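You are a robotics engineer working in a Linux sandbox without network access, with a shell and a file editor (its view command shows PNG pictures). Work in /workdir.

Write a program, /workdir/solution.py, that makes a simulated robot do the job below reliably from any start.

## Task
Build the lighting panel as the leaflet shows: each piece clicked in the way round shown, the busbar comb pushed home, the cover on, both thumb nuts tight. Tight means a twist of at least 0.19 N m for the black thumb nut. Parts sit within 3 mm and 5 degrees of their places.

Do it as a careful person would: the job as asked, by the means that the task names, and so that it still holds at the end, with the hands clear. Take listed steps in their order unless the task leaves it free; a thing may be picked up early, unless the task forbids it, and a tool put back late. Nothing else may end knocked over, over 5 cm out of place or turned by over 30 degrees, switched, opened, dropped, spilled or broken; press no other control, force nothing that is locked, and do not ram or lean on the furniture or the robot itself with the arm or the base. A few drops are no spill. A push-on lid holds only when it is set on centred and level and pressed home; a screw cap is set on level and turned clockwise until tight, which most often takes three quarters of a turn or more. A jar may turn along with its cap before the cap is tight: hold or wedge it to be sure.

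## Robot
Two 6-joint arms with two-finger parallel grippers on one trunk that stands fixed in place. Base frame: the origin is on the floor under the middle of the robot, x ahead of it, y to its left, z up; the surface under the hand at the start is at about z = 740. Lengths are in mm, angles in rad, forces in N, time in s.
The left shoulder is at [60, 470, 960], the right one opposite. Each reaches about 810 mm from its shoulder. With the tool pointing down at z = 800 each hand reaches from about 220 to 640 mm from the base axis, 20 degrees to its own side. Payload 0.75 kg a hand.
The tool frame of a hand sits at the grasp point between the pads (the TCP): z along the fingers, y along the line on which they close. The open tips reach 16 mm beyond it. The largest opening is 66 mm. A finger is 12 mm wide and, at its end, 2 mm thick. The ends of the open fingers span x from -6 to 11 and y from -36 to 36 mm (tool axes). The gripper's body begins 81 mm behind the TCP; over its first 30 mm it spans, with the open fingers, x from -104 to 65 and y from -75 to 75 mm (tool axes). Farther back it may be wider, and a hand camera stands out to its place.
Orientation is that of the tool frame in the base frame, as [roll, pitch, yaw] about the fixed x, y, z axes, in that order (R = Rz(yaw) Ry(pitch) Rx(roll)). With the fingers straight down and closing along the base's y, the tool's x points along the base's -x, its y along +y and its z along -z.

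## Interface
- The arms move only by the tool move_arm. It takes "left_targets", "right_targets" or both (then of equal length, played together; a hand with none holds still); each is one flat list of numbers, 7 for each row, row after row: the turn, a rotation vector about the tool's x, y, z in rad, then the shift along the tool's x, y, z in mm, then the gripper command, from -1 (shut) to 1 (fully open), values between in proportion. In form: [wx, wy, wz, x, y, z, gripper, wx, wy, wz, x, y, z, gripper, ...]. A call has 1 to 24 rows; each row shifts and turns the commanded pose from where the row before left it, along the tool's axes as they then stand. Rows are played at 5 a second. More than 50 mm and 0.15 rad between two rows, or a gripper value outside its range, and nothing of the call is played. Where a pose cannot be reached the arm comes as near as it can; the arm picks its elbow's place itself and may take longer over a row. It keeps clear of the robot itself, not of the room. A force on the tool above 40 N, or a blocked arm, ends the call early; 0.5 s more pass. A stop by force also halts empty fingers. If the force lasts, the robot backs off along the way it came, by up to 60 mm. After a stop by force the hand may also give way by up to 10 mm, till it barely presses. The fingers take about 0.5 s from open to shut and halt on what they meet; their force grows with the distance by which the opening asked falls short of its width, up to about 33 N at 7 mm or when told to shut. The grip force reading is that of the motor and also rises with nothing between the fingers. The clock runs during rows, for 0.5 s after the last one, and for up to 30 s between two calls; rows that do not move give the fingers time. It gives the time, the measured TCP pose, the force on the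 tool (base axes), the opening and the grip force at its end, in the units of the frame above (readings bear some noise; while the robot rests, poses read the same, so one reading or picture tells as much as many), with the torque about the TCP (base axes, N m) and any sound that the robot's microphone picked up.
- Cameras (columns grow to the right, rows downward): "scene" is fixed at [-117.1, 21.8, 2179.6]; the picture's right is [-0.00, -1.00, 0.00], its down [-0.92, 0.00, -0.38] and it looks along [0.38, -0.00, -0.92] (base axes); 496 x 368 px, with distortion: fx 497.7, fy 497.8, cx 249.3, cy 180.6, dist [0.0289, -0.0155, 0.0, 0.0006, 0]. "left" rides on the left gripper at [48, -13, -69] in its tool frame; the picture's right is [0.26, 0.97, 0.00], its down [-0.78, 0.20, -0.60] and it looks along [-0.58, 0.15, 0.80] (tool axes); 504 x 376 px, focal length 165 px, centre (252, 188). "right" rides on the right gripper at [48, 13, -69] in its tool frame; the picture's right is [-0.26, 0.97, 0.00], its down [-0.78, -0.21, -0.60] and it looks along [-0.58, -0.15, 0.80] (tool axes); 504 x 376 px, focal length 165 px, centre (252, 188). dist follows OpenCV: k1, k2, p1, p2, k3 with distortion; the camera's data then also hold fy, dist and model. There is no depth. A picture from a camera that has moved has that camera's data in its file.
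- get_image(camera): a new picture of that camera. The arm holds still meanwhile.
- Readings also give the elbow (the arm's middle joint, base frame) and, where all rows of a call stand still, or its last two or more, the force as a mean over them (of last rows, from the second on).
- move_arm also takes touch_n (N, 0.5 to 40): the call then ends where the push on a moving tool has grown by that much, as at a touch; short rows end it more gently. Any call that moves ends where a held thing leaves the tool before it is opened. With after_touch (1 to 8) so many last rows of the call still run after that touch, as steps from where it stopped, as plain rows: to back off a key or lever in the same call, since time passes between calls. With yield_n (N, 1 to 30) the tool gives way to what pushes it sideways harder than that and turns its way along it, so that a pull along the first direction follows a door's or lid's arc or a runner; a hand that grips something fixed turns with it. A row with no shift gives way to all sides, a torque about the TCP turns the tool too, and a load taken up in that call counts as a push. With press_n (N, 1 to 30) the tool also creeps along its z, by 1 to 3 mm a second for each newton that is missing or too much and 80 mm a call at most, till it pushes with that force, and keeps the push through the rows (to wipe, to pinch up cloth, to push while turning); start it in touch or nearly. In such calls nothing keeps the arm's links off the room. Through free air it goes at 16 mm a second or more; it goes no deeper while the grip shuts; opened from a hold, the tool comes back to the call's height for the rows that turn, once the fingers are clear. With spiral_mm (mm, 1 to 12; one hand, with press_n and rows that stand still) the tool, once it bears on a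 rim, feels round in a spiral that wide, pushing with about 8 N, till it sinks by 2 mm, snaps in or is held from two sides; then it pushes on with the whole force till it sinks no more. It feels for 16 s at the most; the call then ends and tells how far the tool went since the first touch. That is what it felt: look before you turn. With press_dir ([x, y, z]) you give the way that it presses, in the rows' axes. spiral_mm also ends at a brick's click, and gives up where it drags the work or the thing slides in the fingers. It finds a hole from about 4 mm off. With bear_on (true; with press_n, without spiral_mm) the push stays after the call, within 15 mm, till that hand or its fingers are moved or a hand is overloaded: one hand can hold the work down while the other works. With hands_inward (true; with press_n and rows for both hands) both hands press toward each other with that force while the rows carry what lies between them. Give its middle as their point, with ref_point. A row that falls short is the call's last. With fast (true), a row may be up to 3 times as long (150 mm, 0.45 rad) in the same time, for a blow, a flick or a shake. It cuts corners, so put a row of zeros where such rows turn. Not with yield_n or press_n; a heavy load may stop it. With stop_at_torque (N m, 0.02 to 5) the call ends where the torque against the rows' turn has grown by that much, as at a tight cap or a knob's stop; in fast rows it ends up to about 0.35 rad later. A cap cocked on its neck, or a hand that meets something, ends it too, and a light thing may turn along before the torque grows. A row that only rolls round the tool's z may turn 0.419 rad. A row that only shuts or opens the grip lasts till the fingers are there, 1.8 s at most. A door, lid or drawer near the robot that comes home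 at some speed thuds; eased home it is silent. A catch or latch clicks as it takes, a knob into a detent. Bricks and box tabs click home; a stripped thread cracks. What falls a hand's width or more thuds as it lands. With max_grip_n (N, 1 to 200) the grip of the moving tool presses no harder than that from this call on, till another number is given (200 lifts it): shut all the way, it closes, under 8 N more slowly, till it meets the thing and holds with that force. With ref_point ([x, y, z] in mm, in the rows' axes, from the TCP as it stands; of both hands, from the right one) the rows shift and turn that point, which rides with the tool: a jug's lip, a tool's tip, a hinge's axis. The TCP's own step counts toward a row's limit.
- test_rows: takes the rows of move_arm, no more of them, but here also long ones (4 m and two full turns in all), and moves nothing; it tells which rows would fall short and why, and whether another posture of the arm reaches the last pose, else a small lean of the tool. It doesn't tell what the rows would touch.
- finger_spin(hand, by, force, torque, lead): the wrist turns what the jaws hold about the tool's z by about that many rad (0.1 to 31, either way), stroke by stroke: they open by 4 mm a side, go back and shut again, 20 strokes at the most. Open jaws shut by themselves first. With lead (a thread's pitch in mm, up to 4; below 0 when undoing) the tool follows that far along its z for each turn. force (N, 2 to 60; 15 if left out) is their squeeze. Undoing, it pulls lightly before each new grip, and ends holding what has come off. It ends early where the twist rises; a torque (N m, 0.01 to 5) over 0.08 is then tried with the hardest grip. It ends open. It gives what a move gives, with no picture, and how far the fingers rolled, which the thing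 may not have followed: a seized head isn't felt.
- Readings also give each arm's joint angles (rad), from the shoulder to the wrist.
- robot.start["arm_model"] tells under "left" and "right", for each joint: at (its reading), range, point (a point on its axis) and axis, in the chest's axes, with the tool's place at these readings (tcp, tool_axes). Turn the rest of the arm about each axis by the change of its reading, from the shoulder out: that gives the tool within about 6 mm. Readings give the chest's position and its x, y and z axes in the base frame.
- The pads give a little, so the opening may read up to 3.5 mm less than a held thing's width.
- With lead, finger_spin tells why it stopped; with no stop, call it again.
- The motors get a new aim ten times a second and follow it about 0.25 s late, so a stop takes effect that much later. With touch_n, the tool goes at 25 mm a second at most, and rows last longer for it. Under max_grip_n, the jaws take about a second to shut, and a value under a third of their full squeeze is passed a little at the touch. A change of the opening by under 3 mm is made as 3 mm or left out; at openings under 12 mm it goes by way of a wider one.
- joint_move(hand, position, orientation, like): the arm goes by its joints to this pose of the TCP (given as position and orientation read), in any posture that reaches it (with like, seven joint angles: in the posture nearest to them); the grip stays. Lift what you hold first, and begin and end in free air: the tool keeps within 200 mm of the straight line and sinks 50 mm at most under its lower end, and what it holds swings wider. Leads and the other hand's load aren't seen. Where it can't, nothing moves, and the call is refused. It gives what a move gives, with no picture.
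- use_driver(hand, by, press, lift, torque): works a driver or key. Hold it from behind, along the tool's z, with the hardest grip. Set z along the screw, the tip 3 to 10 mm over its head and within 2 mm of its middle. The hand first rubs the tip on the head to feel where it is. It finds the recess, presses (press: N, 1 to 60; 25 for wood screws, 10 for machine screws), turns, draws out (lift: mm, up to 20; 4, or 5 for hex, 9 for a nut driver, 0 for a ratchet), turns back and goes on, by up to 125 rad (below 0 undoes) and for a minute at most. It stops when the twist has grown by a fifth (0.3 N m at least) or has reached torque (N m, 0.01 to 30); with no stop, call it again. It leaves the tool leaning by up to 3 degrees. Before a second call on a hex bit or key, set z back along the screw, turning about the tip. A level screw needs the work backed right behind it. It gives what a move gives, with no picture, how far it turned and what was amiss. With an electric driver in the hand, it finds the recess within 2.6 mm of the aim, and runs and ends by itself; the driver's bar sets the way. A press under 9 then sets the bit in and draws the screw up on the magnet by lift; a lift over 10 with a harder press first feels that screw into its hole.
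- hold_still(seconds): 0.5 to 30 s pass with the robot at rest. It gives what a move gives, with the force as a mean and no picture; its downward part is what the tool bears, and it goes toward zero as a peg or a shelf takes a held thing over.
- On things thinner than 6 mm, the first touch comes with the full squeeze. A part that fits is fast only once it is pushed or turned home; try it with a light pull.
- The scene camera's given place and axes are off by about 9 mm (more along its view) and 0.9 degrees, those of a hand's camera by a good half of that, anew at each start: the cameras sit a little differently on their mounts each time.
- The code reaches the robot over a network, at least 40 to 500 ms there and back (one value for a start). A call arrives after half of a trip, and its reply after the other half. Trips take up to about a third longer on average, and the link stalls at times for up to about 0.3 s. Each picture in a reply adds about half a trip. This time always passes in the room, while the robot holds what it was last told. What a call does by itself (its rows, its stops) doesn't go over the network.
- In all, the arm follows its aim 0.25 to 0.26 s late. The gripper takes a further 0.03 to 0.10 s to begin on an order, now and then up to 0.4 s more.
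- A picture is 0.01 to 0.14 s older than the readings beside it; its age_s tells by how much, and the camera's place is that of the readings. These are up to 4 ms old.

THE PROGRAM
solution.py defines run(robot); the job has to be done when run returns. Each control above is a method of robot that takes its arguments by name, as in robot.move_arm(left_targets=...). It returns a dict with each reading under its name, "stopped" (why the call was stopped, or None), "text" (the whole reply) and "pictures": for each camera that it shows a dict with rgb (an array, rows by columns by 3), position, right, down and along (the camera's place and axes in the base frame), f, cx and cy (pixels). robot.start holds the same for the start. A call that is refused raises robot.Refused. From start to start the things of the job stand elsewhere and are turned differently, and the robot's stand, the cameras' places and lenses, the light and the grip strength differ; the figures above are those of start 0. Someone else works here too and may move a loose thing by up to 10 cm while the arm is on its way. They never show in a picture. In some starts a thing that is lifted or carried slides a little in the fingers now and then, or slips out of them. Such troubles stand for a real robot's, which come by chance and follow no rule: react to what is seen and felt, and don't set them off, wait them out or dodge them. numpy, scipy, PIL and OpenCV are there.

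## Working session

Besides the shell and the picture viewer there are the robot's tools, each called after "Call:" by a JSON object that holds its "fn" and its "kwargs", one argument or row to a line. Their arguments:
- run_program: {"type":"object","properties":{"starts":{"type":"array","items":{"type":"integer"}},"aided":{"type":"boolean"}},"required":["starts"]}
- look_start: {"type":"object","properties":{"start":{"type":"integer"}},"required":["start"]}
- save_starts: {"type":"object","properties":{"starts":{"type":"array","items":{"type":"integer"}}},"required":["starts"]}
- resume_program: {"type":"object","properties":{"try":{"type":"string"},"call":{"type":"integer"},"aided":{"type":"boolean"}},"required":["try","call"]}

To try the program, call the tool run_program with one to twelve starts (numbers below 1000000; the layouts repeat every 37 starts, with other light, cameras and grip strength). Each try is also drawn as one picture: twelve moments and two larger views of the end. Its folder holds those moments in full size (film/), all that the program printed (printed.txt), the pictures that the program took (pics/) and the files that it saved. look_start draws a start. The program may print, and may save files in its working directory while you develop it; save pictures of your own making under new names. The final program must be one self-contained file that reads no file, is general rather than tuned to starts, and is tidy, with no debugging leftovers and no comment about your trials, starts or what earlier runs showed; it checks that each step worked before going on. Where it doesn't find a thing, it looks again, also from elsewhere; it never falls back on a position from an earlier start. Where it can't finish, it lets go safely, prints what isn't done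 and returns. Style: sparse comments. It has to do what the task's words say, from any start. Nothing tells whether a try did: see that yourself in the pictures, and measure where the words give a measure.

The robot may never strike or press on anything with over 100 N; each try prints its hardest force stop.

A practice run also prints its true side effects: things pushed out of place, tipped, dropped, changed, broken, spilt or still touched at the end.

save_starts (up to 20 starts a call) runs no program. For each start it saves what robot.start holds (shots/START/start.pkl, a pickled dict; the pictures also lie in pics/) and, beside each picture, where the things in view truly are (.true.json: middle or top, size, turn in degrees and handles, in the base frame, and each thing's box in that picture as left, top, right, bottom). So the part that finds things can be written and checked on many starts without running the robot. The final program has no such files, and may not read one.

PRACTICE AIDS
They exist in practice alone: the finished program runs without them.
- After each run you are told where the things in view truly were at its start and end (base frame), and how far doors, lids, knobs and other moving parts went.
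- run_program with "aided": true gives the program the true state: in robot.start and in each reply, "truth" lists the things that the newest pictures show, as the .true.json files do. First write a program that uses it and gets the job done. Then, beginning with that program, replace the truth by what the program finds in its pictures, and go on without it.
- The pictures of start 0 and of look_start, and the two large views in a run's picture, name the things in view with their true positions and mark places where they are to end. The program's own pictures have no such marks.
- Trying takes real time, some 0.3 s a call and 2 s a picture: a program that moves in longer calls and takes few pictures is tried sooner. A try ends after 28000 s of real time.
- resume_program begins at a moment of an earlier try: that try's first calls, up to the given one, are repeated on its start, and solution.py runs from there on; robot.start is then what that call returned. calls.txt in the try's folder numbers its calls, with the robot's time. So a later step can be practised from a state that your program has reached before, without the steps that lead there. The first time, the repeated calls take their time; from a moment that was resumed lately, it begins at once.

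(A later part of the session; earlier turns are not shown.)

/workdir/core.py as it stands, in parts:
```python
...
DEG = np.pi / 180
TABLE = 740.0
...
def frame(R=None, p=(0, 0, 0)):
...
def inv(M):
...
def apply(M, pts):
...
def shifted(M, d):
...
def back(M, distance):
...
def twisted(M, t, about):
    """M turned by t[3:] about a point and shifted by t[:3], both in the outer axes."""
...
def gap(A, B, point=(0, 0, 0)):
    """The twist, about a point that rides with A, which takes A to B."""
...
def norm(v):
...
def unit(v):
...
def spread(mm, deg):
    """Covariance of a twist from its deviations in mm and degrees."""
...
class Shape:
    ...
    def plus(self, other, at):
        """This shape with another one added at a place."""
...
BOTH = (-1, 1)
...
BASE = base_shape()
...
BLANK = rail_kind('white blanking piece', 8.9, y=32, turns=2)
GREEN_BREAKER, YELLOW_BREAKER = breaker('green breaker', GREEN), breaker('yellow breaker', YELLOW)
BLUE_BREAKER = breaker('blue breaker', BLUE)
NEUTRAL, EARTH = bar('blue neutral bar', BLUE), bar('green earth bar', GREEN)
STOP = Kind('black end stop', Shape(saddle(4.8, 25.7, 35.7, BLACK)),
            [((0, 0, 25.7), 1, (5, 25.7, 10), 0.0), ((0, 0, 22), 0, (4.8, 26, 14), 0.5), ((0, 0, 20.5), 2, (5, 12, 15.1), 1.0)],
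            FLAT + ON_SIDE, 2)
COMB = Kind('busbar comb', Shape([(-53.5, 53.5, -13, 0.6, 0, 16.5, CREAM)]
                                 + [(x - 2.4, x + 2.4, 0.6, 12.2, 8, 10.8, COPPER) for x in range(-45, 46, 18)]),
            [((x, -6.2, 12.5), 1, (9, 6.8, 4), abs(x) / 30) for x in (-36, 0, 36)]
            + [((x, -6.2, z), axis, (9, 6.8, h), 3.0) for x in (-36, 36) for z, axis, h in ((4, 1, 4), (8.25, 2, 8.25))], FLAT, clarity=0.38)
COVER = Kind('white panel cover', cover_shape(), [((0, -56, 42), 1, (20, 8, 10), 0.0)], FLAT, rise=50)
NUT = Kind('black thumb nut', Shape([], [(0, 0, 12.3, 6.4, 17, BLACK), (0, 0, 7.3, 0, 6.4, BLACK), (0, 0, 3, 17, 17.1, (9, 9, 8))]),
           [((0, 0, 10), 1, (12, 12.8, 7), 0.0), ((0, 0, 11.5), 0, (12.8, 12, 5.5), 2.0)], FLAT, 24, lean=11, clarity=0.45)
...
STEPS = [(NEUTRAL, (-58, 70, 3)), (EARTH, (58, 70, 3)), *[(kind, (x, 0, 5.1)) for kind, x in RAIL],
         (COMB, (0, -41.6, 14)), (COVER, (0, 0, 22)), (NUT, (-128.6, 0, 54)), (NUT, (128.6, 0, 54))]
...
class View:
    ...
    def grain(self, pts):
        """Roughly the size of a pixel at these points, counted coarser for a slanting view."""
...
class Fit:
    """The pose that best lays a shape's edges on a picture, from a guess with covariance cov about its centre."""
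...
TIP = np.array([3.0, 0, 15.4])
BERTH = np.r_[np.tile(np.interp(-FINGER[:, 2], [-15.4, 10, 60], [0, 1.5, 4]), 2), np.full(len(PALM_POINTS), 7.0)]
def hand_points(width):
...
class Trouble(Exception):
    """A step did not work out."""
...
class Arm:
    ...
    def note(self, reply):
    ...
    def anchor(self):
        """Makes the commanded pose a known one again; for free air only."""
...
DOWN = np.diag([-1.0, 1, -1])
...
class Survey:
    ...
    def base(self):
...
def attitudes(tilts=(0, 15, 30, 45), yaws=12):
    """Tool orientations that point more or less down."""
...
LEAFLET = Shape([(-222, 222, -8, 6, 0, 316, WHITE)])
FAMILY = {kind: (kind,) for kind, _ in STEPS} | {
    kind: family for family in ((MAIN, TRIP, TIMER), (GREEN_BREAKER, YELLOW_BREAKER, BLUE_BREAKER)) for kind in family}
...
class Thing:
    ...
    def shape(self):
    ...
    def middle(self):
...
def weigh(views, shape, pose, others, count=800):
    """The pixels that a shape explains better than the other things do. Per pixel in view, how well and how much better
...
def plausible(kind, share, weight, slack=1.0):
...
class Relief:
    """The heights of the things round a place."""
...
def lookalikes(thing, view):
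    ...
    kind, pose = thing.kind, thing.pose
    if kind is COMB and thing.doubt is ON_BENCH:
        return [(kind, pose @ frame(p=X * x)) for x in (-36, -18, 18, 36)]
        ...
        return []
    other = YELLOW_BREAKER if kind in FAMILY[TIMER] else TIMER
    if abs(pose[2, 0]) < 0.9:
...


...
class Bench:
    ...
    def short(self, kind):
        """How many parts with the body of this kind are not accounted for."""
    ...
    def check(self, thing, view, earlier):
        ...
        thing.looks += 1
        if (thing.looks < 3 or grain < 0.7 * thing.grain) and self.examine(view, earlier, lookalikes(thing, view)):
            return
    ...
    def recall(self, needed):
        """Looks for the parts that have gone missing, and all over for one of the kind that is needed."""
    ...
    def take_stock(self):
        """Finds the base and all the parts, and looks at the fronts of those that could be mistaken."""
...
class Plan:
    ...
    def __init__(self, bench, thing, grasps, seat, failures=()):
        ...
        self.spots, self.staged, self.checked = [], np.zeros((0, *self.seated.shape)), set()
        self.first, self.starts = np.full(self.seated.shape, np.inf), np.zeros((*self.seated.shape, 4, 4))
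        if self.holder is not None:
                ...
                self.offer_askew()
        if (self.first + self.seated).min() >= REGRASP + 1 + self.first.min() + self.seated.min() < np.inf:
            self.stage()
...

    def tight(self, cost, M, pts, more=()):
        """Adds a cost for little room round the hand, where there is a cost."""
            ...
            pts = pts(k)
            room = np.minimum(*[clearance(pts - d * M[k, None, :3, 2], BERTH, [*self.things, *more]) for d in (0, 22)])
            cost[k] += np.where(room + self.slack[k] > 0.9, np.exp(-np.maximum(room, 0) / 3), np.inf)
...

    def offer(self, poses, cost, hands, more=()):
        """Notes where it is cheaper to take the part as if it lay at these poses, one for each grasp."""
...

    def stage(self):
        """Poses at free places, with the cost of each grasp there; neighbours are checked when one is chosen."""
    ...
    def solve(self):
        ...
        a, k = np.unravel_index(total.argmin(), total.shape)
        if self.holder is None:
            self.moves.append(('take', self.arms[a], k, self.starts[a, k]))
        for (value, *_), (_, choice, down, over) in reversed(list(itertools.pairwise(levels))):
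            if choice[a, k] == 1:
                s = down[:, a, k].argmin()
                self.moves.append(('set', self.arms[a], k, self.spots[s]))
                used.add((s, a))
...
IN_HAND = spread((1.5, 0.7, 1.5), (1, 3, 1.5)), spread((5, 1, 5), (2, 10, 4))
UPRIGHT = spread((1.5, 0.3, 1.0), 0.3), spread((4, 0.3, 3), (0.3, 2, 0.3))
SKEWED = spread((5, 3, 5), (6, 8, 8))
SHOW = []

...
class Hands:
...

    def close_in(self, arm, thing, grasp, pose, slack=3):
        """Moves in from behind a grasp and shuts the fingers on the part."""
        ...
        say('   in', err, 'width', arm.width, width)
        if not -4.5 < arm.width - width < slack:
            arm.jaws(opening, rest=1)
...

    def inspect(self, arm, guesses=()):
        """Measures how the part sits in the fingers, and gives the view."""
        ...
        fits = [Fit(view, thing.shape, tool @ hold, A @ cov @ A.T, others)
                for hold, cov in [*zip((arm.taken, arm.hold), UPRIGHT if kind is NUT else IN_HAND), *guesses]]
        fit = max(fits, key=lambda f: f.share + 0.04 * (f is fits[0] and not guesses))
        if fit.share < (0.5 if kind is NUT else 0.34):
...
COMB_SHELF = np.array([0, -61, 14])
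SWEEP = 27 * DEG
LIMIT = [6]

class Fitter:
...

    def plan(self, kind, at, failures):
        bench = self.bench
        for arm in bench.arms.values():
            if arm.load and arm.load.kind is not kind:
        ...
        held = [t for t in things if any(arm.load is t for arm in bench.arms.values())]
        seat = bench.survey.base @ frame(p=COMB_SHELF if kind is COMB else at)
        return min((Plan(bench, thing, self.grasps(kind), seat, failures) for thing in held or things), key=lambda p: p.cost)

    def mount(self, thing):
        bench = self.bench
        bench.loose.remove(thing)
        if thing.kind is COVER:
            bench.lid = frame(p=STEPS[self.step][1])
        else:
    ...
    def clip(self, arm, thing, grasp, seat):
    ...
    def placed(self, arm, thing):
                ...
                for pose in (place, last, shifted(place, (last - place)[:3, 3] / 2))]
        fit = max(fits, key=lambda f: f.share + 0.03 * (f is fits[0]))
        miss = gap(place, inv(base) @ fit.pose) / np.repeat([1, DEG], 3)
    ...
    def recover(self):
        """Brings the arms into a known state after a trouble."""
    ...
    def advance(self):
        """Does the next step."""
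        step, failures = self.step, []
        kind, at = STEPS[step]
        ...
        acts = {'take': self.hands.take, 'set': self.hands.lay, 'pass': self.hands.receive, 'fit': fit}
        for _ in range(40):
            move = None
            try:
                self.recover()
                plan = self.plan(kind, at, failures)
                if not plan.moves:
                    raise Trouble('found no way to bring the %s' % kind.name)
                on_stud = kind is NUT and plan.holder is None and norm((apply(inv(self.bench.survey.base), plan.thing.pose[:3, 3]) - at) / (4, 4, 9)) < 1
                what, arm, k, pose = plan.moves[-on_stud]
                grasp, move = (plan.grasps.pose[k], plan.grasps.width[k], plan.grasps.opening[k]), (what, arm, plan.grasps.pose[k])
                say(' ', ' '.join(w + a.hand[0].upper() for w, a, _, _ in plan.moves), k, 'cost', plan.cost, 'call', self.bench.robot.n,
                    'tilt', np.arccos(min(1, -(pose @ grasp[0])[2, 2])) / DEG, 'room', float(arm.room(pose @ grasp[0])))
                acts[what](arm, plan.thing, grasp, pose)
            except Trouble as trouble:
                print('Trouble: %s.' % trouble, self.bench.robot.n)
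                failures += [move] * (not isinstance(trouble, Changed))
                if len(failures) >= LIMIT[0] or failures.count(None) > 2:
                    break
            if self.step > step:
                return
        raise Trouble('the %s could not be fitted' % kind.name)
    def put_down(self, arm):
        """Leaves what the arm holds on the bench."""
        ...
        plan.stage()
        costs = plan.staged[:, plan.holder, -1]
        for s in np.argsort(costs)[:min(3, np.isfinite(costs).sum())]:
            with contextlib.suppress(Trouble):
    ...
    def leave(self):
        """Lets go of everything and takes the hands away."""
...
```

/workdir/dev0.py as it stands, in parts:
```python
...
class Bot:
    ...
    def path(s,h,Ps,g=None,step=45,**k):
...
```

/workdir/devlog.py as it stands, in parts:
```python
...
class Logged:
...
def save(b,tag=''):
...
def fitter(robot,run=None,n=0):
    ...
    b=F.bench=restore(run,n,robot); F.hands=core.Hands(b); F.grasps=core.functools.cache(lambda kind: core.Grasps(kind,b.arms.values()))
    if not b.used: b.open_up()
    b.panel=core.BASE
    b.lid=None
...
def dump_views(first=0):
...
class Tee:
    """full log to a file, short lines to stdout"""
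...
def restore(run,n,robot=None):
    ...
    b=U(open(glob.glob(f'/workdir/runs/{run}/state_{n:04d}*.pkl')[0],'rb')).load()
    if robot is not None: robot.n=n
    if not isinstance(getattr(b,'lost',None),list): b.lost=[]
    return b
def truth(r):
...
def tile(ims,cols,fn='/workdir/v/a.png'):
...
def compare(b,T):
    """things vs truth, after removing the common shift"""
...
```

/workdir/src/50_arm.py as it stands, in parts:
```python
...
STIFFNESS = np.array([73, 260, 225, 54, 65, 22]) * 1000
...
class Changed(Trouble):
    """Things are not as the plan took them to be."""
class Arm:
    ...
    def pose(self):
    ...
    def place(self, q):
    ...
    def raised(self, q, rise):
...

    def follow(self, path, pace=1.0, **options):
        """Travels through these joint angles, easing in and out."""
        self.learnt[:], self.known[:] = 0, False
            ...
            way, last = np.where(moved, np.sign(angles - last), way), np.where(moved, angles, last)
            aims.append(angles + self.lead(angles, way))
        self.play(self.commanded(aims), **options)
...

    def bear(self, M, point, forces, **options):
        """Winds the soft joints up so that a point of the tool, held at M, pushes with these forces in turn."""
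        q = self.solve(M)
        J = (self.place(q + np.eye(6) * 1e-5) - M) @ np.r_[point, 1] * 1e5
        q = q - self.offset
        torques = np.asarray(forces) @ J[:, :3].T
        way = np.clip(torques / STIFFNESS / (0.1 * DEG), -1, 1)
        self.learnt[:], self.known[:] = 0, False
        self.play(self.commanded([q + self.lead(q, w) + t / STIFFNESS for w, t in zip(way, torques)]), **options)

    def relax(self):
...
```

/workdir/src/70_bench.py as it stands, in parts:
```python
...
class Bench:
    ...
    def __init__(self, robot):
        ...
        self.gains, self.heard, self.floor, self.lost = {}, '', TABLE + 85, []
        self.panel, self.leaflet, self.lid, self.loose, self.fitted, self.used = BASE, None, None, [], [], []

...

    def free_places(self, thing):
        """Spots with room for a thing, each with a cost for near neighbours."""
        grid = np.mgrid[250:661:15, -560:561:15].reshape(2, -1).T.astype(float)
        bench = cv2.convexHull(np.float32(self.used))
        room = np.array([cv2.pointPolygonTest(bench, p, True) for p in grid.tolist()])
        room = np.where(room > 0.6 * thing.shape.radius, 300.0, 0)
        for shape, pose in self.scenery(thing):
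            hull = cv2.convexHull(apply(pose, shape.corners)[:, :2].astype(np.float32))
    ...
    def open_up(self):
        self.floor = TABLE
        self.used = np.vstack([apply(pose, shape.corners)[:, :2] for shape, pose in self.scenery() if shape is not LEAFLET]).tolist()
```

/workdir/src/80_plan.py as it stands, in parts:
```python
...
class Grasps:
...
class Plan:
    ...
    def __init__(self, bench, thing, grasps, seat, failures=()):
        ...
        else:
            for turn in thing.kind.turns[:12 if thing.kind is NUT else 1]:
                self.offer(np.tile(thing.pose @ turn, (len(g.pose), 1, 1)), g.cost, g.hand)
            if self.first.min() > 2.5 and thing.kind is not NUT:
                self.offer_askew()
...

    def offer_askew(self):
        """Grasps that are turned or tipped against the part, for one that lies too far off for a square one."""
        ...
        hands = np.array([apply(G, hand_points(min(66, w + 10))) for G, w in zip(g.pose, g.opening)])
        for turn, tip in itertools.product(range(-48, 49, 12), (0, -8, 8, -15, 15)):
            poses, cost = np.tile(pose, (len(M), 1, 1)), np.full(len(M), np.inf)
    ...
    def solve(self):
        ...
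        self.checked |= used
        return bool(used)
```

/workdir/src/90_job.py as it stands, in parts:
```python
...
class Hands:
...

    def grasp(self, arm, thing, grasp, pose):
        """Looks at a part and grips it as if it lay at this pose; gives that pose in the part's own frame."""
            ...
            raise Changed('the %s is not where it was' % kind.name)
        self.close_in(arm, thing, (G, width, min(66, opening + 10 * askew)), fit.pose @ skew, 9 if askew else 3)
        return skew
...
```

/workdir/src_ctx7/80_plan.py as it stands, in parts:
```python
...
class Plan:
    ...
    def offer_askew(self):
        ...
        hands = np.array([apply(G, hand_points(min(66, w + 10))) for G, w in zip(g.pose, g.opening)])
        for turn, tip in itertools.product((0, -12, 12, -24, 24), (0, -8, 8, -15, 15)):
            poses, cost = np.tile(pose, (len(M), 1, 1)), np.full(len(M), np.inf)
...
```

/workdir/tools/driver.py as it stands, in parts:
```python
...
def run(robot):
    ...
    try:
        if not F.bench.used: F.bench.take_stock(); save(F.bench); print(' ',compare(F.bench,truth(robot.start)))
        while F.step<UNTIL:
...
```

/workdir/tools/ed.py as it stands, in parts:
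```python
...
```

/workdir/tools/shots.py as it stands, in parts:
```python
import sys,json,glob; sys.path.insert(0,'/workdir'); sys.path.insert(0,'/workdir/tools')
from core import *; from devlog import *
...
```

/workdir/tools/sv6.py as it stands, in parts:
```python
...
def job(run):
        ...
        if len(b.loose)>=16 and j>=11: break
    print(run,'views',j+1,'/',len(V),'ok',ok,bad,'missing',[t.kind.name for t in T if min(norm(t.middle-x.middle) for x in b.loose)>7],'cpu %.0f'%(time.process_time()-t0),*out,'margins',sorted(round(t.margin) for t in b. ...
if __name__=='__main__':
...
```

```bash
cd /workdir/tools; export OMP_NUM_THREADS=1 OPENBLAS_NUM_THREADS=1; python - <<'EOF'
import sys; sys.path.insert(0,'/workdir/tools')
from ed import *
P='src/80_plan.py'
sub(P,"itertools.product(range(-48, 49, 12), (0, -8, 8, -15, 15))","itertools.product((0, -12, 12, -24, 24), (0, -8, 8, -15, 15))")
sub(P,'''            for turn in thing.kind.turns[:12 if thing.kind is NUT else 1]:
                self.offer(np.tile(thing.pose @ turn, (len(g.pose), 1, 1)), g.cost, g.hand)
            if self.first.min() > 2.5 and thing.kind is not NUT:''','''            if self.ease(thing.pose) > 2.5 and thing.kind is not NUT:''')
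sub(P,'''    def offer_askew(self):''','''    def ease(self, pose):
        """The least cost of a square grasp on the part at this pose."""
        g, kind = self.grasps, self.thing.kind
        self.first[:] = np.inf
        for turn in kind.turns[:12 if kind is NUT else 1]:
            self.offer(np.tile(pose @ turn, (len(g.pose), 1, 1)), g.cost, g.hand)
        return self.first.min()

    def dragging(self):
        """Arm, tool pose and shift for drawing the part to a better place with the fingertips on its top, or None."""
        thing, options = self.thing, []
        body = apply(thing.pose, thing.kind.skin)
        tops = Relief([(thing.shape, thing.pose)], thing.middle, thing.shape.radius + 6).places
        flat = (tops[..., 2] - cv2.erode(tops[..., 2], np.ones((6, 6))) < 4) & (tops[..., 2] > body[:, 2].min() + 5)
        tops = tops[::3, ::3][flat[::3, ::3]]
        tops = tops[np.argsort(np.linalg.norm(tops - thing.middle, axis=1))[:30]]
        Rs = attitudes((0, 15, 30, 40, 50))
        toes = np.array([R @ TIP - Z * 5 * abs(R[2, 0]) for R in Rs])
        M = np.array([frame(R, top - toe) for top in tops for R, toe in zip(Rs, toes)]).reshape(-1, 4, 4)
        off = np.repeat(np.linalg.norm((tops - thing.middle)[:, :2], axis=1), len(Rs))
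        for a, far in itertools.product(np.arange(0, 360, 30) * DEG, (25, 50, 80)):
            shift = far * np.array([np.cos(a), np.sin(a), 0])
            room = clearance(body + np.linspace(0, 1, 7)[:, None, None] * shift, 0.0, self.things, 0)
            reach = min(norm((thing.middle + shift - arm.root)[:2]) for arm in self.arms)
            if room.min() > min(room[0] - 0.5, 3) and self.bench.within(thing.middle + shift) > min(self.bench.within(thing.middle), 20):
                options.append((min(self.ease(shifted(thing.pose, shift)), 6) + max(reach - 600, 0) / 25 - room[-1] / 8 + far / 60, shift))
        for _, shift in sorted(options, key=lambda option: option[0])[:8]:
            ends, best = M + frame(0 * DOWN, shift) * (np.arange(4) < 3)[:, None], None
            for arm in self.arms:
                cost = effort(arm, M) + effort(arm, ends) + off / 10 + 2 * np.abs(M[:, 2, 1])
                for k in np.argsort(cost)[:min(400, np.isfinite(cost).sum())]:
                    hand = apply(shifted(M[k], Z * 3), hand_points(0))
                    if (clearance(hand[None], BERTH, [(thing.shape, thing.pose)])[0] > 0.5
                            and clearance(hand + np.linspace(0, 1, 4)[:, None, None] * shift, BERTH, self.things).min() > 3):
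                        best = min(best or (np.inf,), (cost[k], arm, M[k], shift), key=lambda option: option[0])
                        break
            if best:
                return best[1:]
        return None

    def offer_askew(self):''')
B='src/70_bench.py'
sub(B,'''        bench = cv2.convexHull(np.float32(self.used))
        room = np.array([cv2.pointPolygonTest(bench, p, True) for p in grid.tolist()])
        room = np.where(room > 0.6 * thing.shape.radius, 300.0, 0)
''','''        room = np.array([300.0 * (self.within(p) > 0.6 * thing.shape.radius) for p in grid])
''')
sub(B,'''    def free_places(self, thing):''','''    def within(self, place):
        """How far a place lies inside the part of the bench that things stood on."""
        return cv2.pointPolygonTest(self.used, place[:2].tolist(), True)

    def free_places(self, thing):''')
sub(B,"        self.used = np.vstack([apply(pose, shape.corners)[:, :2] for shape, pose in self.scenery() if shape is not LEAFLET]).tolist()",
"        corners = [apply(pose, shape.corners)[:, :2] for shape, pose in self.scenery() if shape is not LEAFLET]\n        self.used = cv2.convexHull(np.float32(np.vstack(corners)))")
sub(B,"self.fitted, self.used = BASE, None, None, [], [], []","self.fitted, self.used = BASE, None, None, [], [], None")
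sub('devlog.py',"    if not b.used: b.open_up()\n","    if b.used is None: b.open_up()\n")
sub('devlog.py',"    if robot is not None: robot.n=n\n","    if robot is not None: robot.n=n\n    if isinstance(getattr(b,'used',None),list): b.used=cv2.convexHull(np.float32(b.used)) if b.used else None\n")
sub('tools/driver.py',"if not F.bench.used:","if F.bench.used is None:")
cut('tools/plan2.py',"    b.used=","    return b","    b.open_up()\n")
A='src/50_arm.py'
sub(A,'''    def follow(self, path, pace=1.0, **options):
        """Travels through these joint angles, easing in and out."""''','''    def follow(self, path, pace=1.0, force=np.zeros(3), **options):
        """Travels through these joint angles, easing in and out; the fingertips may push with a force meanwhile."""''')
sub(A,"            aims.append(angles + self.lead(angles, way))","            aims.append(angles + self.lead(angles, way) + self.winding(angles + self.offset, TIP, force))")
sub(A,'''        q = self.solve(M)
        J = (self.place(q + np.eye(6) * 1e-5) - M) @ np.r_[point, 1] * 1e5
        q = q - self.offset
        torques = np.asarray(forces) @ J[:, :3].T
        way = np.clip(torques / STIFFNESS / (0.1 * DEG), -1, 1)
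        self.learnt[:], self.known[:] = 0, False
        self.play(self.commanded([q + self.lead(q, w) + t / STIFFNESS for w, t in zip(way, torques)]), **options)
''','''        q, windings = self.solve(M) - self.offset, self.winding(self.solve(M), point, forces)
        self.learnt[:], self.known[:] = 0, False
        self.play(self.commanded([q + self.lead(q, np.clip(w / (0.1 * DEG), -1, 1)) + w for w in windings]), **options)
''')
sub(A,'''    def bear(self''','''    def winding(self, q, point, force):
        J = (self.place(q + np.eye(6) * 1e-5) - self.place(q)) @ np.r_[point, 1] * 1e5
        return np.asarray(force) @ J[:, :3].T / STIFFNESS

    def bear(self''')
J='src/90_job.py'
cut(J,"    def grasp(self","        self.close_in(arm, thing, (G",'''    def approach(self, arm, thing, M):
        """Goes to a pose behind M and gives the pose that the part is seen in from there."""
        bench, kind, before = self.bench, thing.kind, thing.pose
        bench.park(bench.other(arm))
        arm.grip = 1.0
        M = back(M, 45)
        bench.travel(arm, arm.raised(arm.solve(M), max(0.0, TABLE + 75 - M[2, 3])))
        view = bench.picture(arm)
        bench.observe(view)
        if thing not in bench.loose or thing.kind is not kind or norm(gap(before, thing.pose)[3:]) > 0.3:
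            raise Changed('the %s is not as it was' % kind.name)
        fit = Fit(view, thing.shape, thing.pose, thing.doubt, bench.scenery(thing))
        weight = weigh([view], thing.shape, fit.pose, bench.scenery(thing))
        say('   look', fit.share, np.array(weight), six(gap(before, fit.pose)), thing.margin)
        SHOW.append((view, [(thing.shape, fit.pose)]))
        if not plausible(kind, fit.share, weight, 0.65):
            bench.forget(thing, thing.doubt is not ON_BENCH)
            raise Changed('the %s is not where it was' % kind.name)
        return fit.pose

    def drag(self, thing, arm, M, shift):
        local = inv(thing.pose) @ M
        M = self.approach(arm, thing, M) @ local
        arm.grip = -1.0
        arm.line(shifted(back(M, 8), Z * 5))
        arm.settle(shifted(M, Z * 4), TIP, 2.0, 3)
        arm.bear(shifted(M, -Z), TIP, [-Z * 2, -Z * 4])
        say('   drag', shift, six(gap(M, arm.pose, TIP)), arm.force)
        start = arm.pose
        arm.line(shifted(start, shift), 0.3, force=3 * unit(shift) - 7 * Z)
        say('   dragged', six(gap(M, arm.pose, TIP)), arm.force)
        thing.pose = shifted(thing.pose, gap(start, arm.pose, TIP)[:3] * [1, 1, 0])
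        arm.relax()
        arm.line(shifted(back(arm.pose, 30), Z * 25))
        arm.jaws(66, rest=1)
        self.bench.observe(self.bench.picture(arm))

    def grasp(self, arm, thing, grasp, pose):
        """Looks at a part and grips it as if it lay at this pose; gives that pose in the part's own frame."""
        G, width, opening = grasp
        if thing.kind is NUT:
            thing.pose = pose
        skew = inv(thing.pose) @ pose
        askew, seen = norm(skew - np.eye(4)) > 1e-3, self.approach(arm, thing, pose @ G)
''')
sub(J,"fit.pose @ skew, 9 if askew","seen @ skew, 9 if askew")
EOF
../build.sh; cat > plan6.py <<'EOF'
from plan2 import *
for a in sys.argv[1:]:
    s,i=map(int,a.split(':')); b=layout(s)
    for kind,at in STEPS[:i]:
        th=min([t for t in b.loose if t.kind is kind],key=lambda t:min(norm(a.root-t.middle) for a in b.arms.values())); b.loose.remove(th); b.fitted.append(kind)
        if kind is COVER: b.lid=frame(p=at)
        else: b.panel=b.panel.plus(kind.shape,at)
    kind,at=STEPS[i]; g=GR[kind]=GR.get(kind) or Grasps(kind,b.arms.values()); th=[t for t in b.loose if t.kind is kind][0]
    for _ in range(3):
        t0=time.time(); p=Plan(b,th,g,b.survey.base@frame(p=at)); c=p.first.min()
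        if c<3: print(a,'ok',round(c,1),round(p.cost,1)); break
        d=p.dragging()
        if not d: print(a,c,'none'); break
        arm,M,sh=d; print(a,round(c,1),th.middle.round(),arm.hand,'tilt %.0f room %.0f'%(np.arccos(-M[2,2])/DEG,arm.room(M)),(apply(M,TIP)-th.middle).round(),sh.round(),'%.1fs'%(time.time()-t0)); th.pose=shifted(th.pose,sh)
EOF
python plan6.py 0:11 16:11 18:11 5:10 19:15 21:15 29:15 2:0 3:1 10:2 25:2 29:13 36:1
```

```text
0:11 inf [636. -68. 745.] right tilt 40 room 33 [-2. -2.  8.] [-40. -69.   0.] 0.4s
0:11 ok 2.4 12.5
16:11 inf [553.  21. 745.] left tilt 30 room 39 [-2. -2.  7.] [ 0. 80.  0.] 1.4s
16:11 ok 1.2 8.2
18:11 inf [632.  37. 745.] left tilt 40 room 9 [4. 4. 8.] [-12.  22.   0.] 0.5s
18:11 inf [620.  59. 745.] left tilt 30 room 9 [-2. -2.  7.] [ 0. 80.  0.] 0.4s
18:11 inf [620. 139. 745.] left tilt 30 room 39 [-2. -2.  7.] [ 0. 80.  0.] 0.6s
5:10 inf [339.  35. 749.] right tilt 15 room 69 [ 0.  0. 10.] [ -0. -80.   0.] 2.0s
5:10 ok 2.7 9.2
19:15 inf [567. -38. 749.] right tilt 40 room 13 [-1. -1. 12.] [-40. -69.   0.] 20.3s
19:15 ok 0.6 1.4
21:15 inf [574.  -3. 749.] right tilt 30 room 13 [-1. -1. 11.] [-40. -69.   0.] 19.3s
21:15 ok 0.6 5.4
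29:15 inf none
2:0 6.4 [724. 515. 748.] left tilt 30 room 40 [ 0.  0. 10.] [-80.   0.   0.] 0.7s
2:0 ok 1.0 10.1
3:1 6.5 [707. 422. 748.] left tilt 15 room 10 [-6.  0.  5.] [-80.   0.   0.] 0.8s
3:1 ok 0.9 10.2
10:2 7.1 [ 492. -153.  758.] right tilt 0 room 64 [ 1.  1. 18.] [ 22. -13.   0.] 1.3s
10:2 ok 0.3 13.9
25:2 5.9 [ 704. -150.  758.] right tilt 40 room 11 [ 1.  1. 21.] [-40. -69.   0.] 0.5s
25:2 ok 2.2 10.1
29:13 6.1 [649. 611. 766.] left tilt 15 room 71 [-25. -13.   7.] [-69. -40.   0.] 0.4s
29:13 ok 0.4 0.6
36:1 6.7 [662. 210. 748.] left tilt 30 room 41 [ 0. -6. 10.] [-69.  40.   0.] 1.0s
36:1 ok 0.9 6.3
```

```bash
cd /workdir/tools; export OMP_NUM_THREADS=1 OPENBLAS_NUM_THREADS=1; python - <<'EOF'
import sys; sys.path.insert(0,'/workdir/tools')
from ed import *
P='src/80_plan.py'
sub(P,"    def ease(self, pose):","    def ease(self, pose, coarse=1):")
sub(P,"kind.turns[:12 if kind is NUT else 1]:\n            self.offer(np.tile(pose","kind.turns[:12 if kind is NUT else 1:coarse]:\n            self.offer(np.tile(pose")
sub(P,"self.ease(shifted(thing.pose, shift)), 6)","self.ease(shifted(thing.pose, shift), 3), 6)")
sub(P,"(25, 50, 80)):","(25, 50, 80, 120)):")
sub(P,"np.linspace(0, 1, 7)[:, None, None] * shift, 0.0","np.linspace(0, 1, 2 + far // 8)[:, None, None] * shift, 0.0")
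sub(P,"np.linspace(0, 1, 4)[:, None, None] * shift, BERTH, self.things).min() > 3","np.linspace(0, 1, 7)[:, None, None] * shift, BERTH, self.things).min() > 2")
F='src/92_fit.py'
sub(F,'''        seat = bench.survey.base @ frame(p=COMB_SHELF if kind is COMB else at)
''','''        seat = bench.survey.base @ frame(p=COMB_SHELF if kind is COMB else at)
        for nut in [t for t in bench.loose if t.kind is NUT and kind is COVER and not held and len(failures) < 3]:
            plan = Plan(bench, nut, self.grasps(NUT), bench.survey.base @ frame(p=STEPS[-1][1]), failures)
            without_cover = plan.first.min()
            plan.things.append((COVER.shape, seat))
            if plan.moves and plan.ease(nut.pose) > without_cover + 1:
                return plan
''')
sub(F,'''    def plan(self, kind, at, failures):
''','''    def plan(self, kind, at, failures):
        """The plan for a part of this kind; a nut that the cover would screen off is fetched before it."""
''')
cut(F,"        for _ in range(40):","            except Trouble as trouble:\n                print('Trouble",'''        for _ in range(40):
            move = None
            try:
                self.recover()
                plan = self.plan(kind, at, failures)
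                if plan.holder is None and plan.first.min() > DRAG[0] and (drag := plan.dragging()):
                    say('  drag', plan.first.min(), 'call', self.bench.robot.n)
                    self.hands.drag(plan.thing, *drag)
                    continue
                if not plan.moves:
                    if plan.holder is not None:
                        self.put_down(plan.arms[plan.holder])
                    raise Trouble('found no way to bring the %s' % kind.name)
                on_stud = kind is NUT and plan.holder is None and norm((apply(inv(self.bench.survey.base), plan.thing.pose[:3, 3]) - at) / (4, 4, 9)) < 1
                what, arm, k, pose = plan.moves[-on_stud]
                grasp, move = (plan.grasps.pose[k], plan.grasps.width[k], plan.grasps.opening[k]), (what, arm, plan.grasps.pose[k])
                say(' ', ' '.join(w + a.hand[0].upper() for w, a, _, _ in plan.moves), k, 'cost', plan.cost, 'call', self.bench.robot.n,
                    'tilt', np.arccos(min(1, -(pose @ grasp[0])[2, 2])) / DEG, 'room', float(arm.room(pose @ grasp[0])))
                acts[what](arm, plan.thing, grasp, pose)
''')
sub(F,"LIMIT = [6]","LIMIT, DRAG = [6], [4.5]")
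sub(P,'''        thing, options = self.thing, []
''','''        thing, options, first = self.thing, [], self.first
''')
sub(P,"        self.first[:] = np.inf\n","        self.first = np.full(self.first.shape, np.inf)\n")
sub(P,"        thing, options, first = self.thing, [], self.first\n","        thing, options = self.thing, []\n")
sub(P,"self.moves.append(('take', self.arms[a], k, self.starts[a, k]))","self.moves.append(('take', self.arms[a], k, self.starts[a, k].copy()))")
sub(F,'''        costs = plan.staged[:, plan.holder, -1]
''','''        costs = plan.staged[:, plan.holder, -1] + plan.staged.min((1, 2))
''')
EOF
../build.sh; cd ..; cat > solution.py <<'EOF'
import os; os.environ['OMP_NUM_THREADS']=os.environ['OPENBLAS_NUM_THREADS']='1'
import sys; sys.path.insert(0,'/workdir')
from core import *
from devlog import *
cv2.setNumThreads(1)
def run(robot):
    robot=Logged(robot,400); Tee(); F=fitter(robot); b=F.bench; nv=0
    try:
        b.take_stock(); save(b); print(compare(b,truth(robot.start)),robot.n,'cpu %.0f'%time.process_time())
        todo=[]
        for th in list(b.loose):
            p=Plan(b,th,F.grasps(th.kind),b.survey.base@frame(p=dict(STEPS)[th.kind])); todo.append((p.first.min(),th))
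        todo.sort(key=lambda t:-t[0])
        for c,th in todo[:4]:
            p=Plan(b,th,F.grasps(th.kind),b.survey.base@frame(p=dict(STEPS)[th.kind])); d=p.dragging()
            if not d: print('no drag',th.kind.name,c); continue
            def true(): return min([(np.array(t['centre']),t['yaw'],t['tilt']) for t in truth(robot.last) if t['name']==th.kind.name],key=lambda t:norm(t[0]-th.middle))
            t0=true(); 
            try: F.hands.drag(th,*d)
            except Trouble as e: print('TROUBLE',e); F.recover()
            t1=true(); print(th.kind.name,round(c,1),'tilt %.0f'%(np.arccos(-d[1][2,2])/DEG),'want',d[2].round(),'got',t1[0]-t0[0],t1[1]-t0[1],t1[2]-t0[2],th in b.loose,b.short(th.kind),robot.n)
        b.park()
    except Exception: print('FAILED',traceback.format_exc()[-700:].replace('\n ','\n.'))
    dump_views(nv)
EOF
```

```text
(no output)
```

Call:
{"fn": "run_program", "kwargs": {
  "starts": [18,29],
  "aided": true
}}

```text
start 18: the program ran to its end; ended at 379 s after 133 calls; force stops 0; side effects: none; picture: runs/043_start18/film.png
truly, at the start (base frame, mm): busbar comb middle [361.0, -76.0, 748.0], turned -12.0 degrees; white panel cover middle [399.0, 385.0, 766.0], turned -86.0 degrees; blue neutral bar middle [716.0, 431.0, 748.0], turned -172.0 degrees; green earth bar middle [577.0, 441.0, 748.0], turned -99.0 degrees; red main switch middle [647.0, -386.0, 758.0], turned -105.0 degrees; black earth leakage trip middle [340.0, -143.0, 778.0], turned -90.0 degrees; green breaker middle [354.0, -256.0, 778.0], turned -106.0 degrees; green breaker middle [478.0, -117.0, 778.0], turned -81.0 degrees; yellow breaker middle [414.0, -317.0, 778.0], turned -87.0 degrees; blue breaker middle [347.0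, -199.0, 778.0], turned -84.0 degrees; blue breaker middle [579.0, -197.0, 778.0], turned -112.0 degrees; grey time switch middle [633.0, 176.0, 758.0], turned -5.0 degrees; white blanking piece middle [698.0, -229.0, 749.0], turned -96.0 degrees; black end stop middle [632.0, 37.0, 745.0], turned -81.0 degrees; black thumb nut middle [329.0, -450.0, 748.0], turned 118.0 degrees; black thumb nut middle [433.0, -407.0, 748.0], turned -31.0 degrees
truly, at the end (base frame, mm): busbar comb middle [361.0, -76.0, 748.0], turned -12.0 degrees; white panel cover middle [399.0, 385.0, 766.0], turned -86.0 degrees; blue neutral bar middle [665.0, 432.0, 748.0], turned -172.0 degrees; green earth bar middle [577.0, 441.0, 748.0], turned -99.0 degrees; red main switch middle [647.0, -386.0, 758.0], turned -105.0 degrees; black earth leakage trip middle [340.0, -143.0, 778.0], turned -90.0 degrees; green breaker middle [354.0, -256.0, 778.0], turned -106.0 degrees; green breaker middle [478.0, -117.0, 778.0], turned -81.0 degrees; yellow breaker middle [414.0, -317.0, 778.0], turned -87.0 degrees; blue breaker middle [347.0, -199.0, 778.0], turned -84.0 degrees; blue breaker middle [579.0, -197.0, 778.0], turned -112.0 degrees; grey time switch middle [635.0, 260.0, 758.0], turned -5.0 degrees; white blanking piece middle [594.0, -289.0, 749.0], turned -96.0 degrees; black end stop middle [620.0, 60.0, 745.0], turned -81.0 degrees; black thumb nut middle [329.0, -450.0, 748.0], turned 118.0 degrees; black thumb nut middle [433.0, -407.0, 748.0], turned -31.0 degrees
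16 things, shift [-6.49 -0.52  0.28], bad [] 82 cpu 42
black end stop inf tilt 40 want [-12.  22.   0.] got [-12.  23.   0.] 0.0 0 True 0 95
white blanking piece inf tilt 30 want [-104.  -60.    0.] got [-104.  -60.    0.] 0.0 0 True 0 108
grey time switch 2.2 tilt 30 want [ 0. 80.  0.] got [ 2. 84.  0.] 0.0 0 True 0 121
blue neutral bar 1.1 tilt 30 want [-50.   0.   0.] got [-51.   1.   0.] 0.0 0 True 0 131

start 29: the program ran to its end; ended at 427 s after 145 calls; force stops 0; side effects: none; picture: runs/043_start29/film.png
truly, at the start (base frame, mm): busbar comb middle [400.0, 408.0, 748.0], turned 134.0 degrees; white panel cover middle [649.0, 611.0, 766.0], turned 110.0 degrees; blue neutral bar middle [638.0, 186.0, 748.0], turned 86.0 degrees; green earth bar middle [633.0, 362.0, 748.0], turned -76.0 degrees; red main switch middle [477.0, -264.0, 758.0], turned -105.0 degrees; black earth leakage trip middle [324.0, 29.0, 758.0], turned 9.0 degrees; green breaker middle [351.0, -156.0, 778.0], turned -89.0 degrees; green breaker middle [477.0, -77.0, 778.0], turned -84.0 degrees; yellow breaker middle [330.0, -239.0, 778.0], turned -96.0 degrees; blue breaker middle [436.0, -15.0, 778.0], turned -84.0 degrees; blue breaker middle [516.0, -154.0, 778.0], turned -93.0 degrees; grey time switch middle [646.0, -151.0, 758.0], turned 104.0 degrees; white blanking piece middle [667.0, -261.0, 749.0], turned -22.0 degrees; black end stop middle [596.0, -35.0, 745.0], turned 57.0 degrees; black thumb nut middle [649.0, 48.0, 748.0], turned 39.0 degrees; black thumb nut middle [496.0, -360.0, 748.0], turned 0.0 degrees
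truly, at the end (base frame, mm): busbar comb middle [400.0, 408.0, 748.0], turned 134.0 degrees; white panel cover middle [570.0, 609.0, 766.0], turned 110.0 degrees; blue neutral bar middle [611.0, 231.0, 748.0], turned 86.0 degrees; green earth bar middle [633.0, 362.0, 748.0], turned -76.0 degrees; red main switch middle [477.0, -264.0, 758.0], turned -105.0 degrees; black earth leakage trip middle [324.0, 29.0, 758.0], turned 9.0 degrees; green breaker middle [351.0, -156.0, 778.0], turned -89.0 degrees; green breaker middle [477.0, -77.0, 778.0], turned -84.0 degrees; yellow breaker middle [330.0, -239.0, 778.0], turned -96.0 degrees; blue breaker middle [436.0, -15.0, 778.0], turned -84.0 degrees; blue breaker middle [516.0, -154.0, 778.0], turned -93.0 degrees; grey time switch middle [646.0, -151.0, 758.0], turned 104.0 degrees; white blanking piece middle [667.0, -261.0, 749.0], turned -22.0 degrees; black end stop middle [570.0, -39.0, 745.0], turned 56.0 degrees; black thumb nut middle [642.0, 64.0, 752.0], turned 50.0 degrees; black thumb nut middle [496.0, -360.0, 748.0], turned 0.0 degrees
16 things, shift [-4.88 -6.    0.13], bad [('green earth bar', 'green earth bar', array([12.,  2., -0.]))] 97 cpu 46
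black end stop inf tilt 30 want [-25.   0.   0.] got [-26.  -4.   0.] -1.0 0 True 0 109
white panel cover 6.0 tilt 0 want [-80.   0.   0.] got [-79.  -2.   0.] 0.0 0 True 0 122
blue neutral bar 4.2 tilt 30 want [-25.  43.   0.] got [-27.  45.   0.] 0.0 0 True 0 132
black thumb nut 4.1 tilt 40 want [-40.  69.   0.] got [-7. 16.  4.] 11.0 90 False 1 143
```

```bash
cd /workdir/tools; export OMP_NUM_THREADS=1 OPENBLAS_NUM_THREADS=1; cat > /tmp/t.py <<'EOF'
import sys; sys.path.insert(0,'/workdir/tools')
from sv import *
b,V,T=survey('043_start29')
th=[t for t in b.loose if t.kind is EARTH][0]; tr=[t for t in T if t.kind is EARTH][0]
print(th.pose.round(2),th.grain,th.looks,tr.pose.round(2))
vs=sorted(V,key=lambda v:v.grain(th.middle))[:6]
for v in vs:
    print(v.hand,v.grain(th.middle).round(2),[ (round(Fit(v,th.shape,p,ON_BENCH).share,2),np.round(weigh([v],th.shape,Fit(v,th.shape,p,ON_BENCH).pose,b.scenery(th)),2)) for p in (th.pose,tr.pose)])
tile([crop(v,th.middle,70,260,[(th.shape,th.pose)]) for v in vs]+[crop(v,th.middle,70,260) for v in vs],6)
EOF
python /tmp/t.py
```

```text
[[  0.24  -0.     0.97 626.91]
 [ -0.97   0.     0.24 354.61]
 [ -0.    -1.    -0.   748.  ]
 [  0.     0.     0.     1.  ]] 1.3363191783446797 3 [[  0.24   0.    -0.97 643.93]
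 [ -0.97   0.    -0.24 358.17]
 [  0.     1.     0.   748.  ]
 [  0.     0.     0.     1.  ]]
left 0.06 [(0.0, array([0., 1., 0., 0.])), (0.0, array([0., 1., 0., 0.]))]
left 0.08 [(0.0, array([0., 1., 0., 0.])), (0.0, array([0., 1., 0., 0.]))]
left 0.65 [(0.0, array([0., 1., 0., 0.])), (0.0, array([0., 1., 0., 0.]))]
left 0.96 [(np.float64(0.3), array([70.29,  0.48,  0.48,  0.02])), (np.float64(0.29), array([50.06,  0.28,  0.09,  0.07]))]
left 1.08 [(np.float64(0.47), array([686.69,   0.44,   0.38,   0.31])), (np.float64(0.51), array([1218.15,    0.66,    0.6 ,    0.35]))]
left 1.19 [(np.float64(0.62), array([72.08,  0.59,  0.46,  0.03])), (np.float64(0.59), array([86.83,  0.5 ,  0.48,  0.03]))]
```

View /workdir/v/a.png

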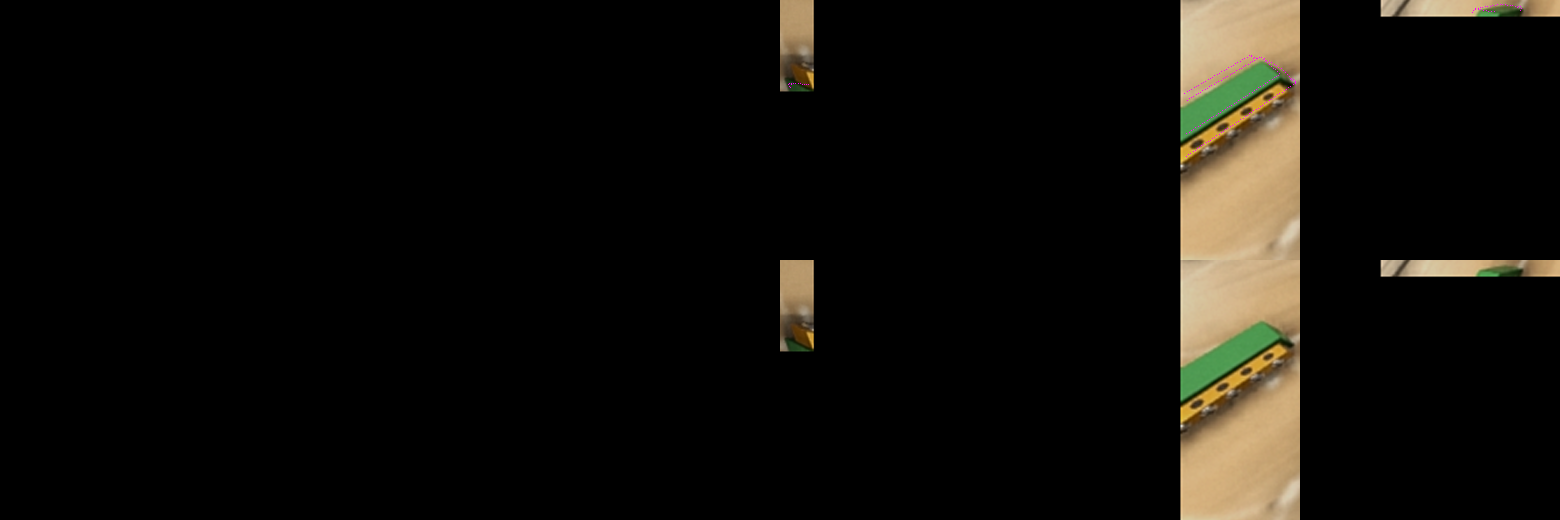

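```bash
cd /workdir/tools; export OMP_NUM_THREADS=1 OPENBLAS_NUM_THREADS=1; python - <<'EOF'
import sys; sys.path.insert(0,'/workdir/tools')
from ed import *
cut('src/65_find.py',"    if kind is COMB and thing.doubt","    other = YELLOW_BREAKER",'''    if thing.doubt is not ON_BENCH or kind in (NUT, COVER):
        return []
    if len(FAMILY[kind]) == 1:
        turned = twisted(pose, np.r_[0, 0, 0, Z * np.pi], apply(pose, (kind.shape.lo[0] + kind.shape.hi[0]) / 2))
        return [(kind, turned)] * int(kind is COMB or pose[2, 2] < 0.9) + [(kind, pose @ frame(p=X * x)) for x in (-36, -18, 18, 36) if kind is COMB]
    if abs(pose[2, 1]) > 0.1:
        return []
''')
sub('src/70_bench.py',"        if (thing.looks < 3 or grain < 0.7 * thing.grain) and self.examine","        if (thing.looks < 3 or grain < 1.1 * thing.grain) and self.examine")
P='src/80_plan.py'
cut(P,"    def offer_askew(self):","    def stage(self):","")
cut(P,"        self.first, self.starts = np.full(self.seated","        if (self.first + self.seated).min()",'''        if self.holder is None:
            self.first, self.starts = self.taking(thing.pose)
        else:
            self.first = np.full(self.seated.shape, np.inf)
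            self.first[self.holder, -1] = 0
''')
cut(P,"    def offer(self","    def dragging(self",'''    def taking(self, pose, coarse=1):
        """For each arm and grasp, the cost of taking the part at this pose, and the pose; a nut may be taken any way round."""
        g, kind = self.grasps, self.thing.kind
        poses = np.array([pose @ turn for turn in kind.turns[:12 if kind is NUT else 1:coarse]])
        costs = np.array([[self.tight(effort(arm, P @ g.pose) + g.cost + self.shunned['take'][a], P @ g.pose, lambda k: apply(P, g.hand[k]))
                           for a, arm in enumerate(self.arms)] for P in poses])
        return costs.min(0), poses[costs.argmin(0)]

''')
sub(P,"self.ease(shifted(thing.pose, shift), 3), 6)","self.taking(shifted(thing.pose, shift), 3)[0].min(), 6)")
sub(P,"self.starts[a, k].copy()","self.starts[a, k]")
sub(P,"    def tight(self, cost, M, pts, more=()):","    def tight(self, cost, M, pts):")
sub(P,"BERTH, [*self.things, *more]) for d","BERTH, self.things) for d")
F='src/92_fit.py'
sub(F,'''            without_cover = plan.first.min()
''','')
sub(F,"plan.ease(nut.pose) > without_cover + 1","plan.taking(nut.pose)[0].min() > plan.first.min() + 1")
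sub(F,"if plan.holder is None and plan.first.min() > DRAG[0] and (drag := plan.dragging()):","topples = plan.thing.pose[2, 2] > 0.9 and plan.thing.kind in (NUT, BLANK, STOP, *FAMILY[BLUE_BREAKER])\n                awkward = not plan.moves or plan.first.min() > 3.5 and not topples\n                if plan.holder is None and awkward and drags < 5 and (drag := plan.dragging()):\n                    drags += 1")
sub(F,"        step, failures = self.step, []","        step, failures, drags = self.step, [], 0")
sub(F,"LIMIT, DRAG = [6], [4.5]","LIMIT = [6]")
J='src/90_job.py'
cut(J,"    def grasp(self","    def inspect(",'''    def grasp(self, arm, thing, grasp, pose):
        thing.pose = pose
        self.close_in(arm, thing, grasp, self.approach(arm, thing, pose @ grasp[0]))

    def take(self, arm, thing, grasp, pose):
        self.grasp(arm, thing, grasp, pose)
        arm.line(shifted(arm.pose, Z * 28))
        self.inspect(arm)

''')
sub(J,"def inspect(self, arm, guesses=()):","def inspect(self, arm):")
sub(J,"for hold, cov in [*zip((arm.taken, arm.hold), UPRIGHT if kind is NUT else IN_HAND), *guesses]]","for hold, cov in zip((arm.taken, arm.hold), UPRIGHT if kind is NUT else IN_HAND)]")
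sub(J,"(f is fits[0] and not guesses))","(f is fits[0]))")
sub(J,"SKEWED = spread((5, 3, 5), (6, 8, 8))\n","")
sub(J,"grasp, pose, slack=3):","grasp, pose):")
sub(J,"width < slack:","width < 3:")
sub('src/30_parts.py',"((0, 0, 20.5), 2, (5, 12, 15.1), 1.0)],","((0, 0, 20.5), 2, (5, 12, 15.1), 1.0)]\n            + [((0, s * 21.5, 17.85), 2, (5, 8, 17.85), 1.5) for s in BOTH],")
EOF
../build.sh; python sv6.py 043_start29 043_start18; cd ..; cat > solution.py <<'EOF'
import os; os.environ['OMP_NUM_THREADS']=os.environ['OPENBLAS_NUM_THREADS']='1'
import sys; sys.path.insert(0,'/workdir')
from core import *
from devlog import *
cv2.setNumThreads(1)
def run(robot):
    robot=Logged(robot,300); Tee(); F=fitter(robot,'043_start29',97); b=F.bench; nv=0; robot.n=145
    try:
        for a in b.arms.values(): a.note(robot.start); a.adrift=True; a.grip=1.0; a.anchor()
        for th in b.loose:
            for k,d in ((STOP,(-26,-4,0)),(COVER,(-79,-2,0)),(NEUTRAL,(-27,45,0))):
                if th.kind is k: th.pose=shifted(th.pose,d)
        th=max([t for t in b.loose if t.kind is NUT],key=lambda t:t.middle[0]); th.pose=shifted(th.pose,(-40,69,0)); b.forget(th)
        b.recall(NUT); print([(t.middle,t.pose[:3,2]) for t in b.loose if t.kind is NUT],robot.n,'cpu %.0f'%time.process_time()); save(b)
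        for _ in range(8):
            th=max([t for t in b.loose if t.kind is NUT],key=lambda t:t.middle[1])
            p=Plan(b,th,F.grasps(NUT),b.survey.base@frame(p=STEPS[-1][1])); print(' '.join(w+a.hand[0] for w,a,_,_ in p.moves),p.cost,p.first.min(),robot.n)
            if p.holder is None and (not p.moves or p.first.min()>3.5): F.hands.drag(th,*p.dragging()); continue
            what,arm,k,pose=p.moves[0]
            if what=='fit': break
            try: {'take': F.hands.take, 'set': F.hands.lay, 'pass': F.hands.receive}[what](arm,th,(p.grasps.pose[k],p.grasps.width[k],p.grasps.opening[k]),pose)
            except Trouble as e: print('TROUBLE',e); F.recover(); b.recall(NUT)
        F.leave()
    except Exception: print('FAILED',traceback.format_exc()[-700:].replace('\n ','\n.'))
    dump_views(nv)
EOF
```

```text
043_start18 views 26 / 28 ok 16 [] missing [] cpu 34 margins [24, 119, 256, 263]
043_start29 views 33 / 33 ok 16 [] missing [] cpu 38 9:['arth bar@[640. 360.](arth bar 10)'] margins [99, 176, 234]
```

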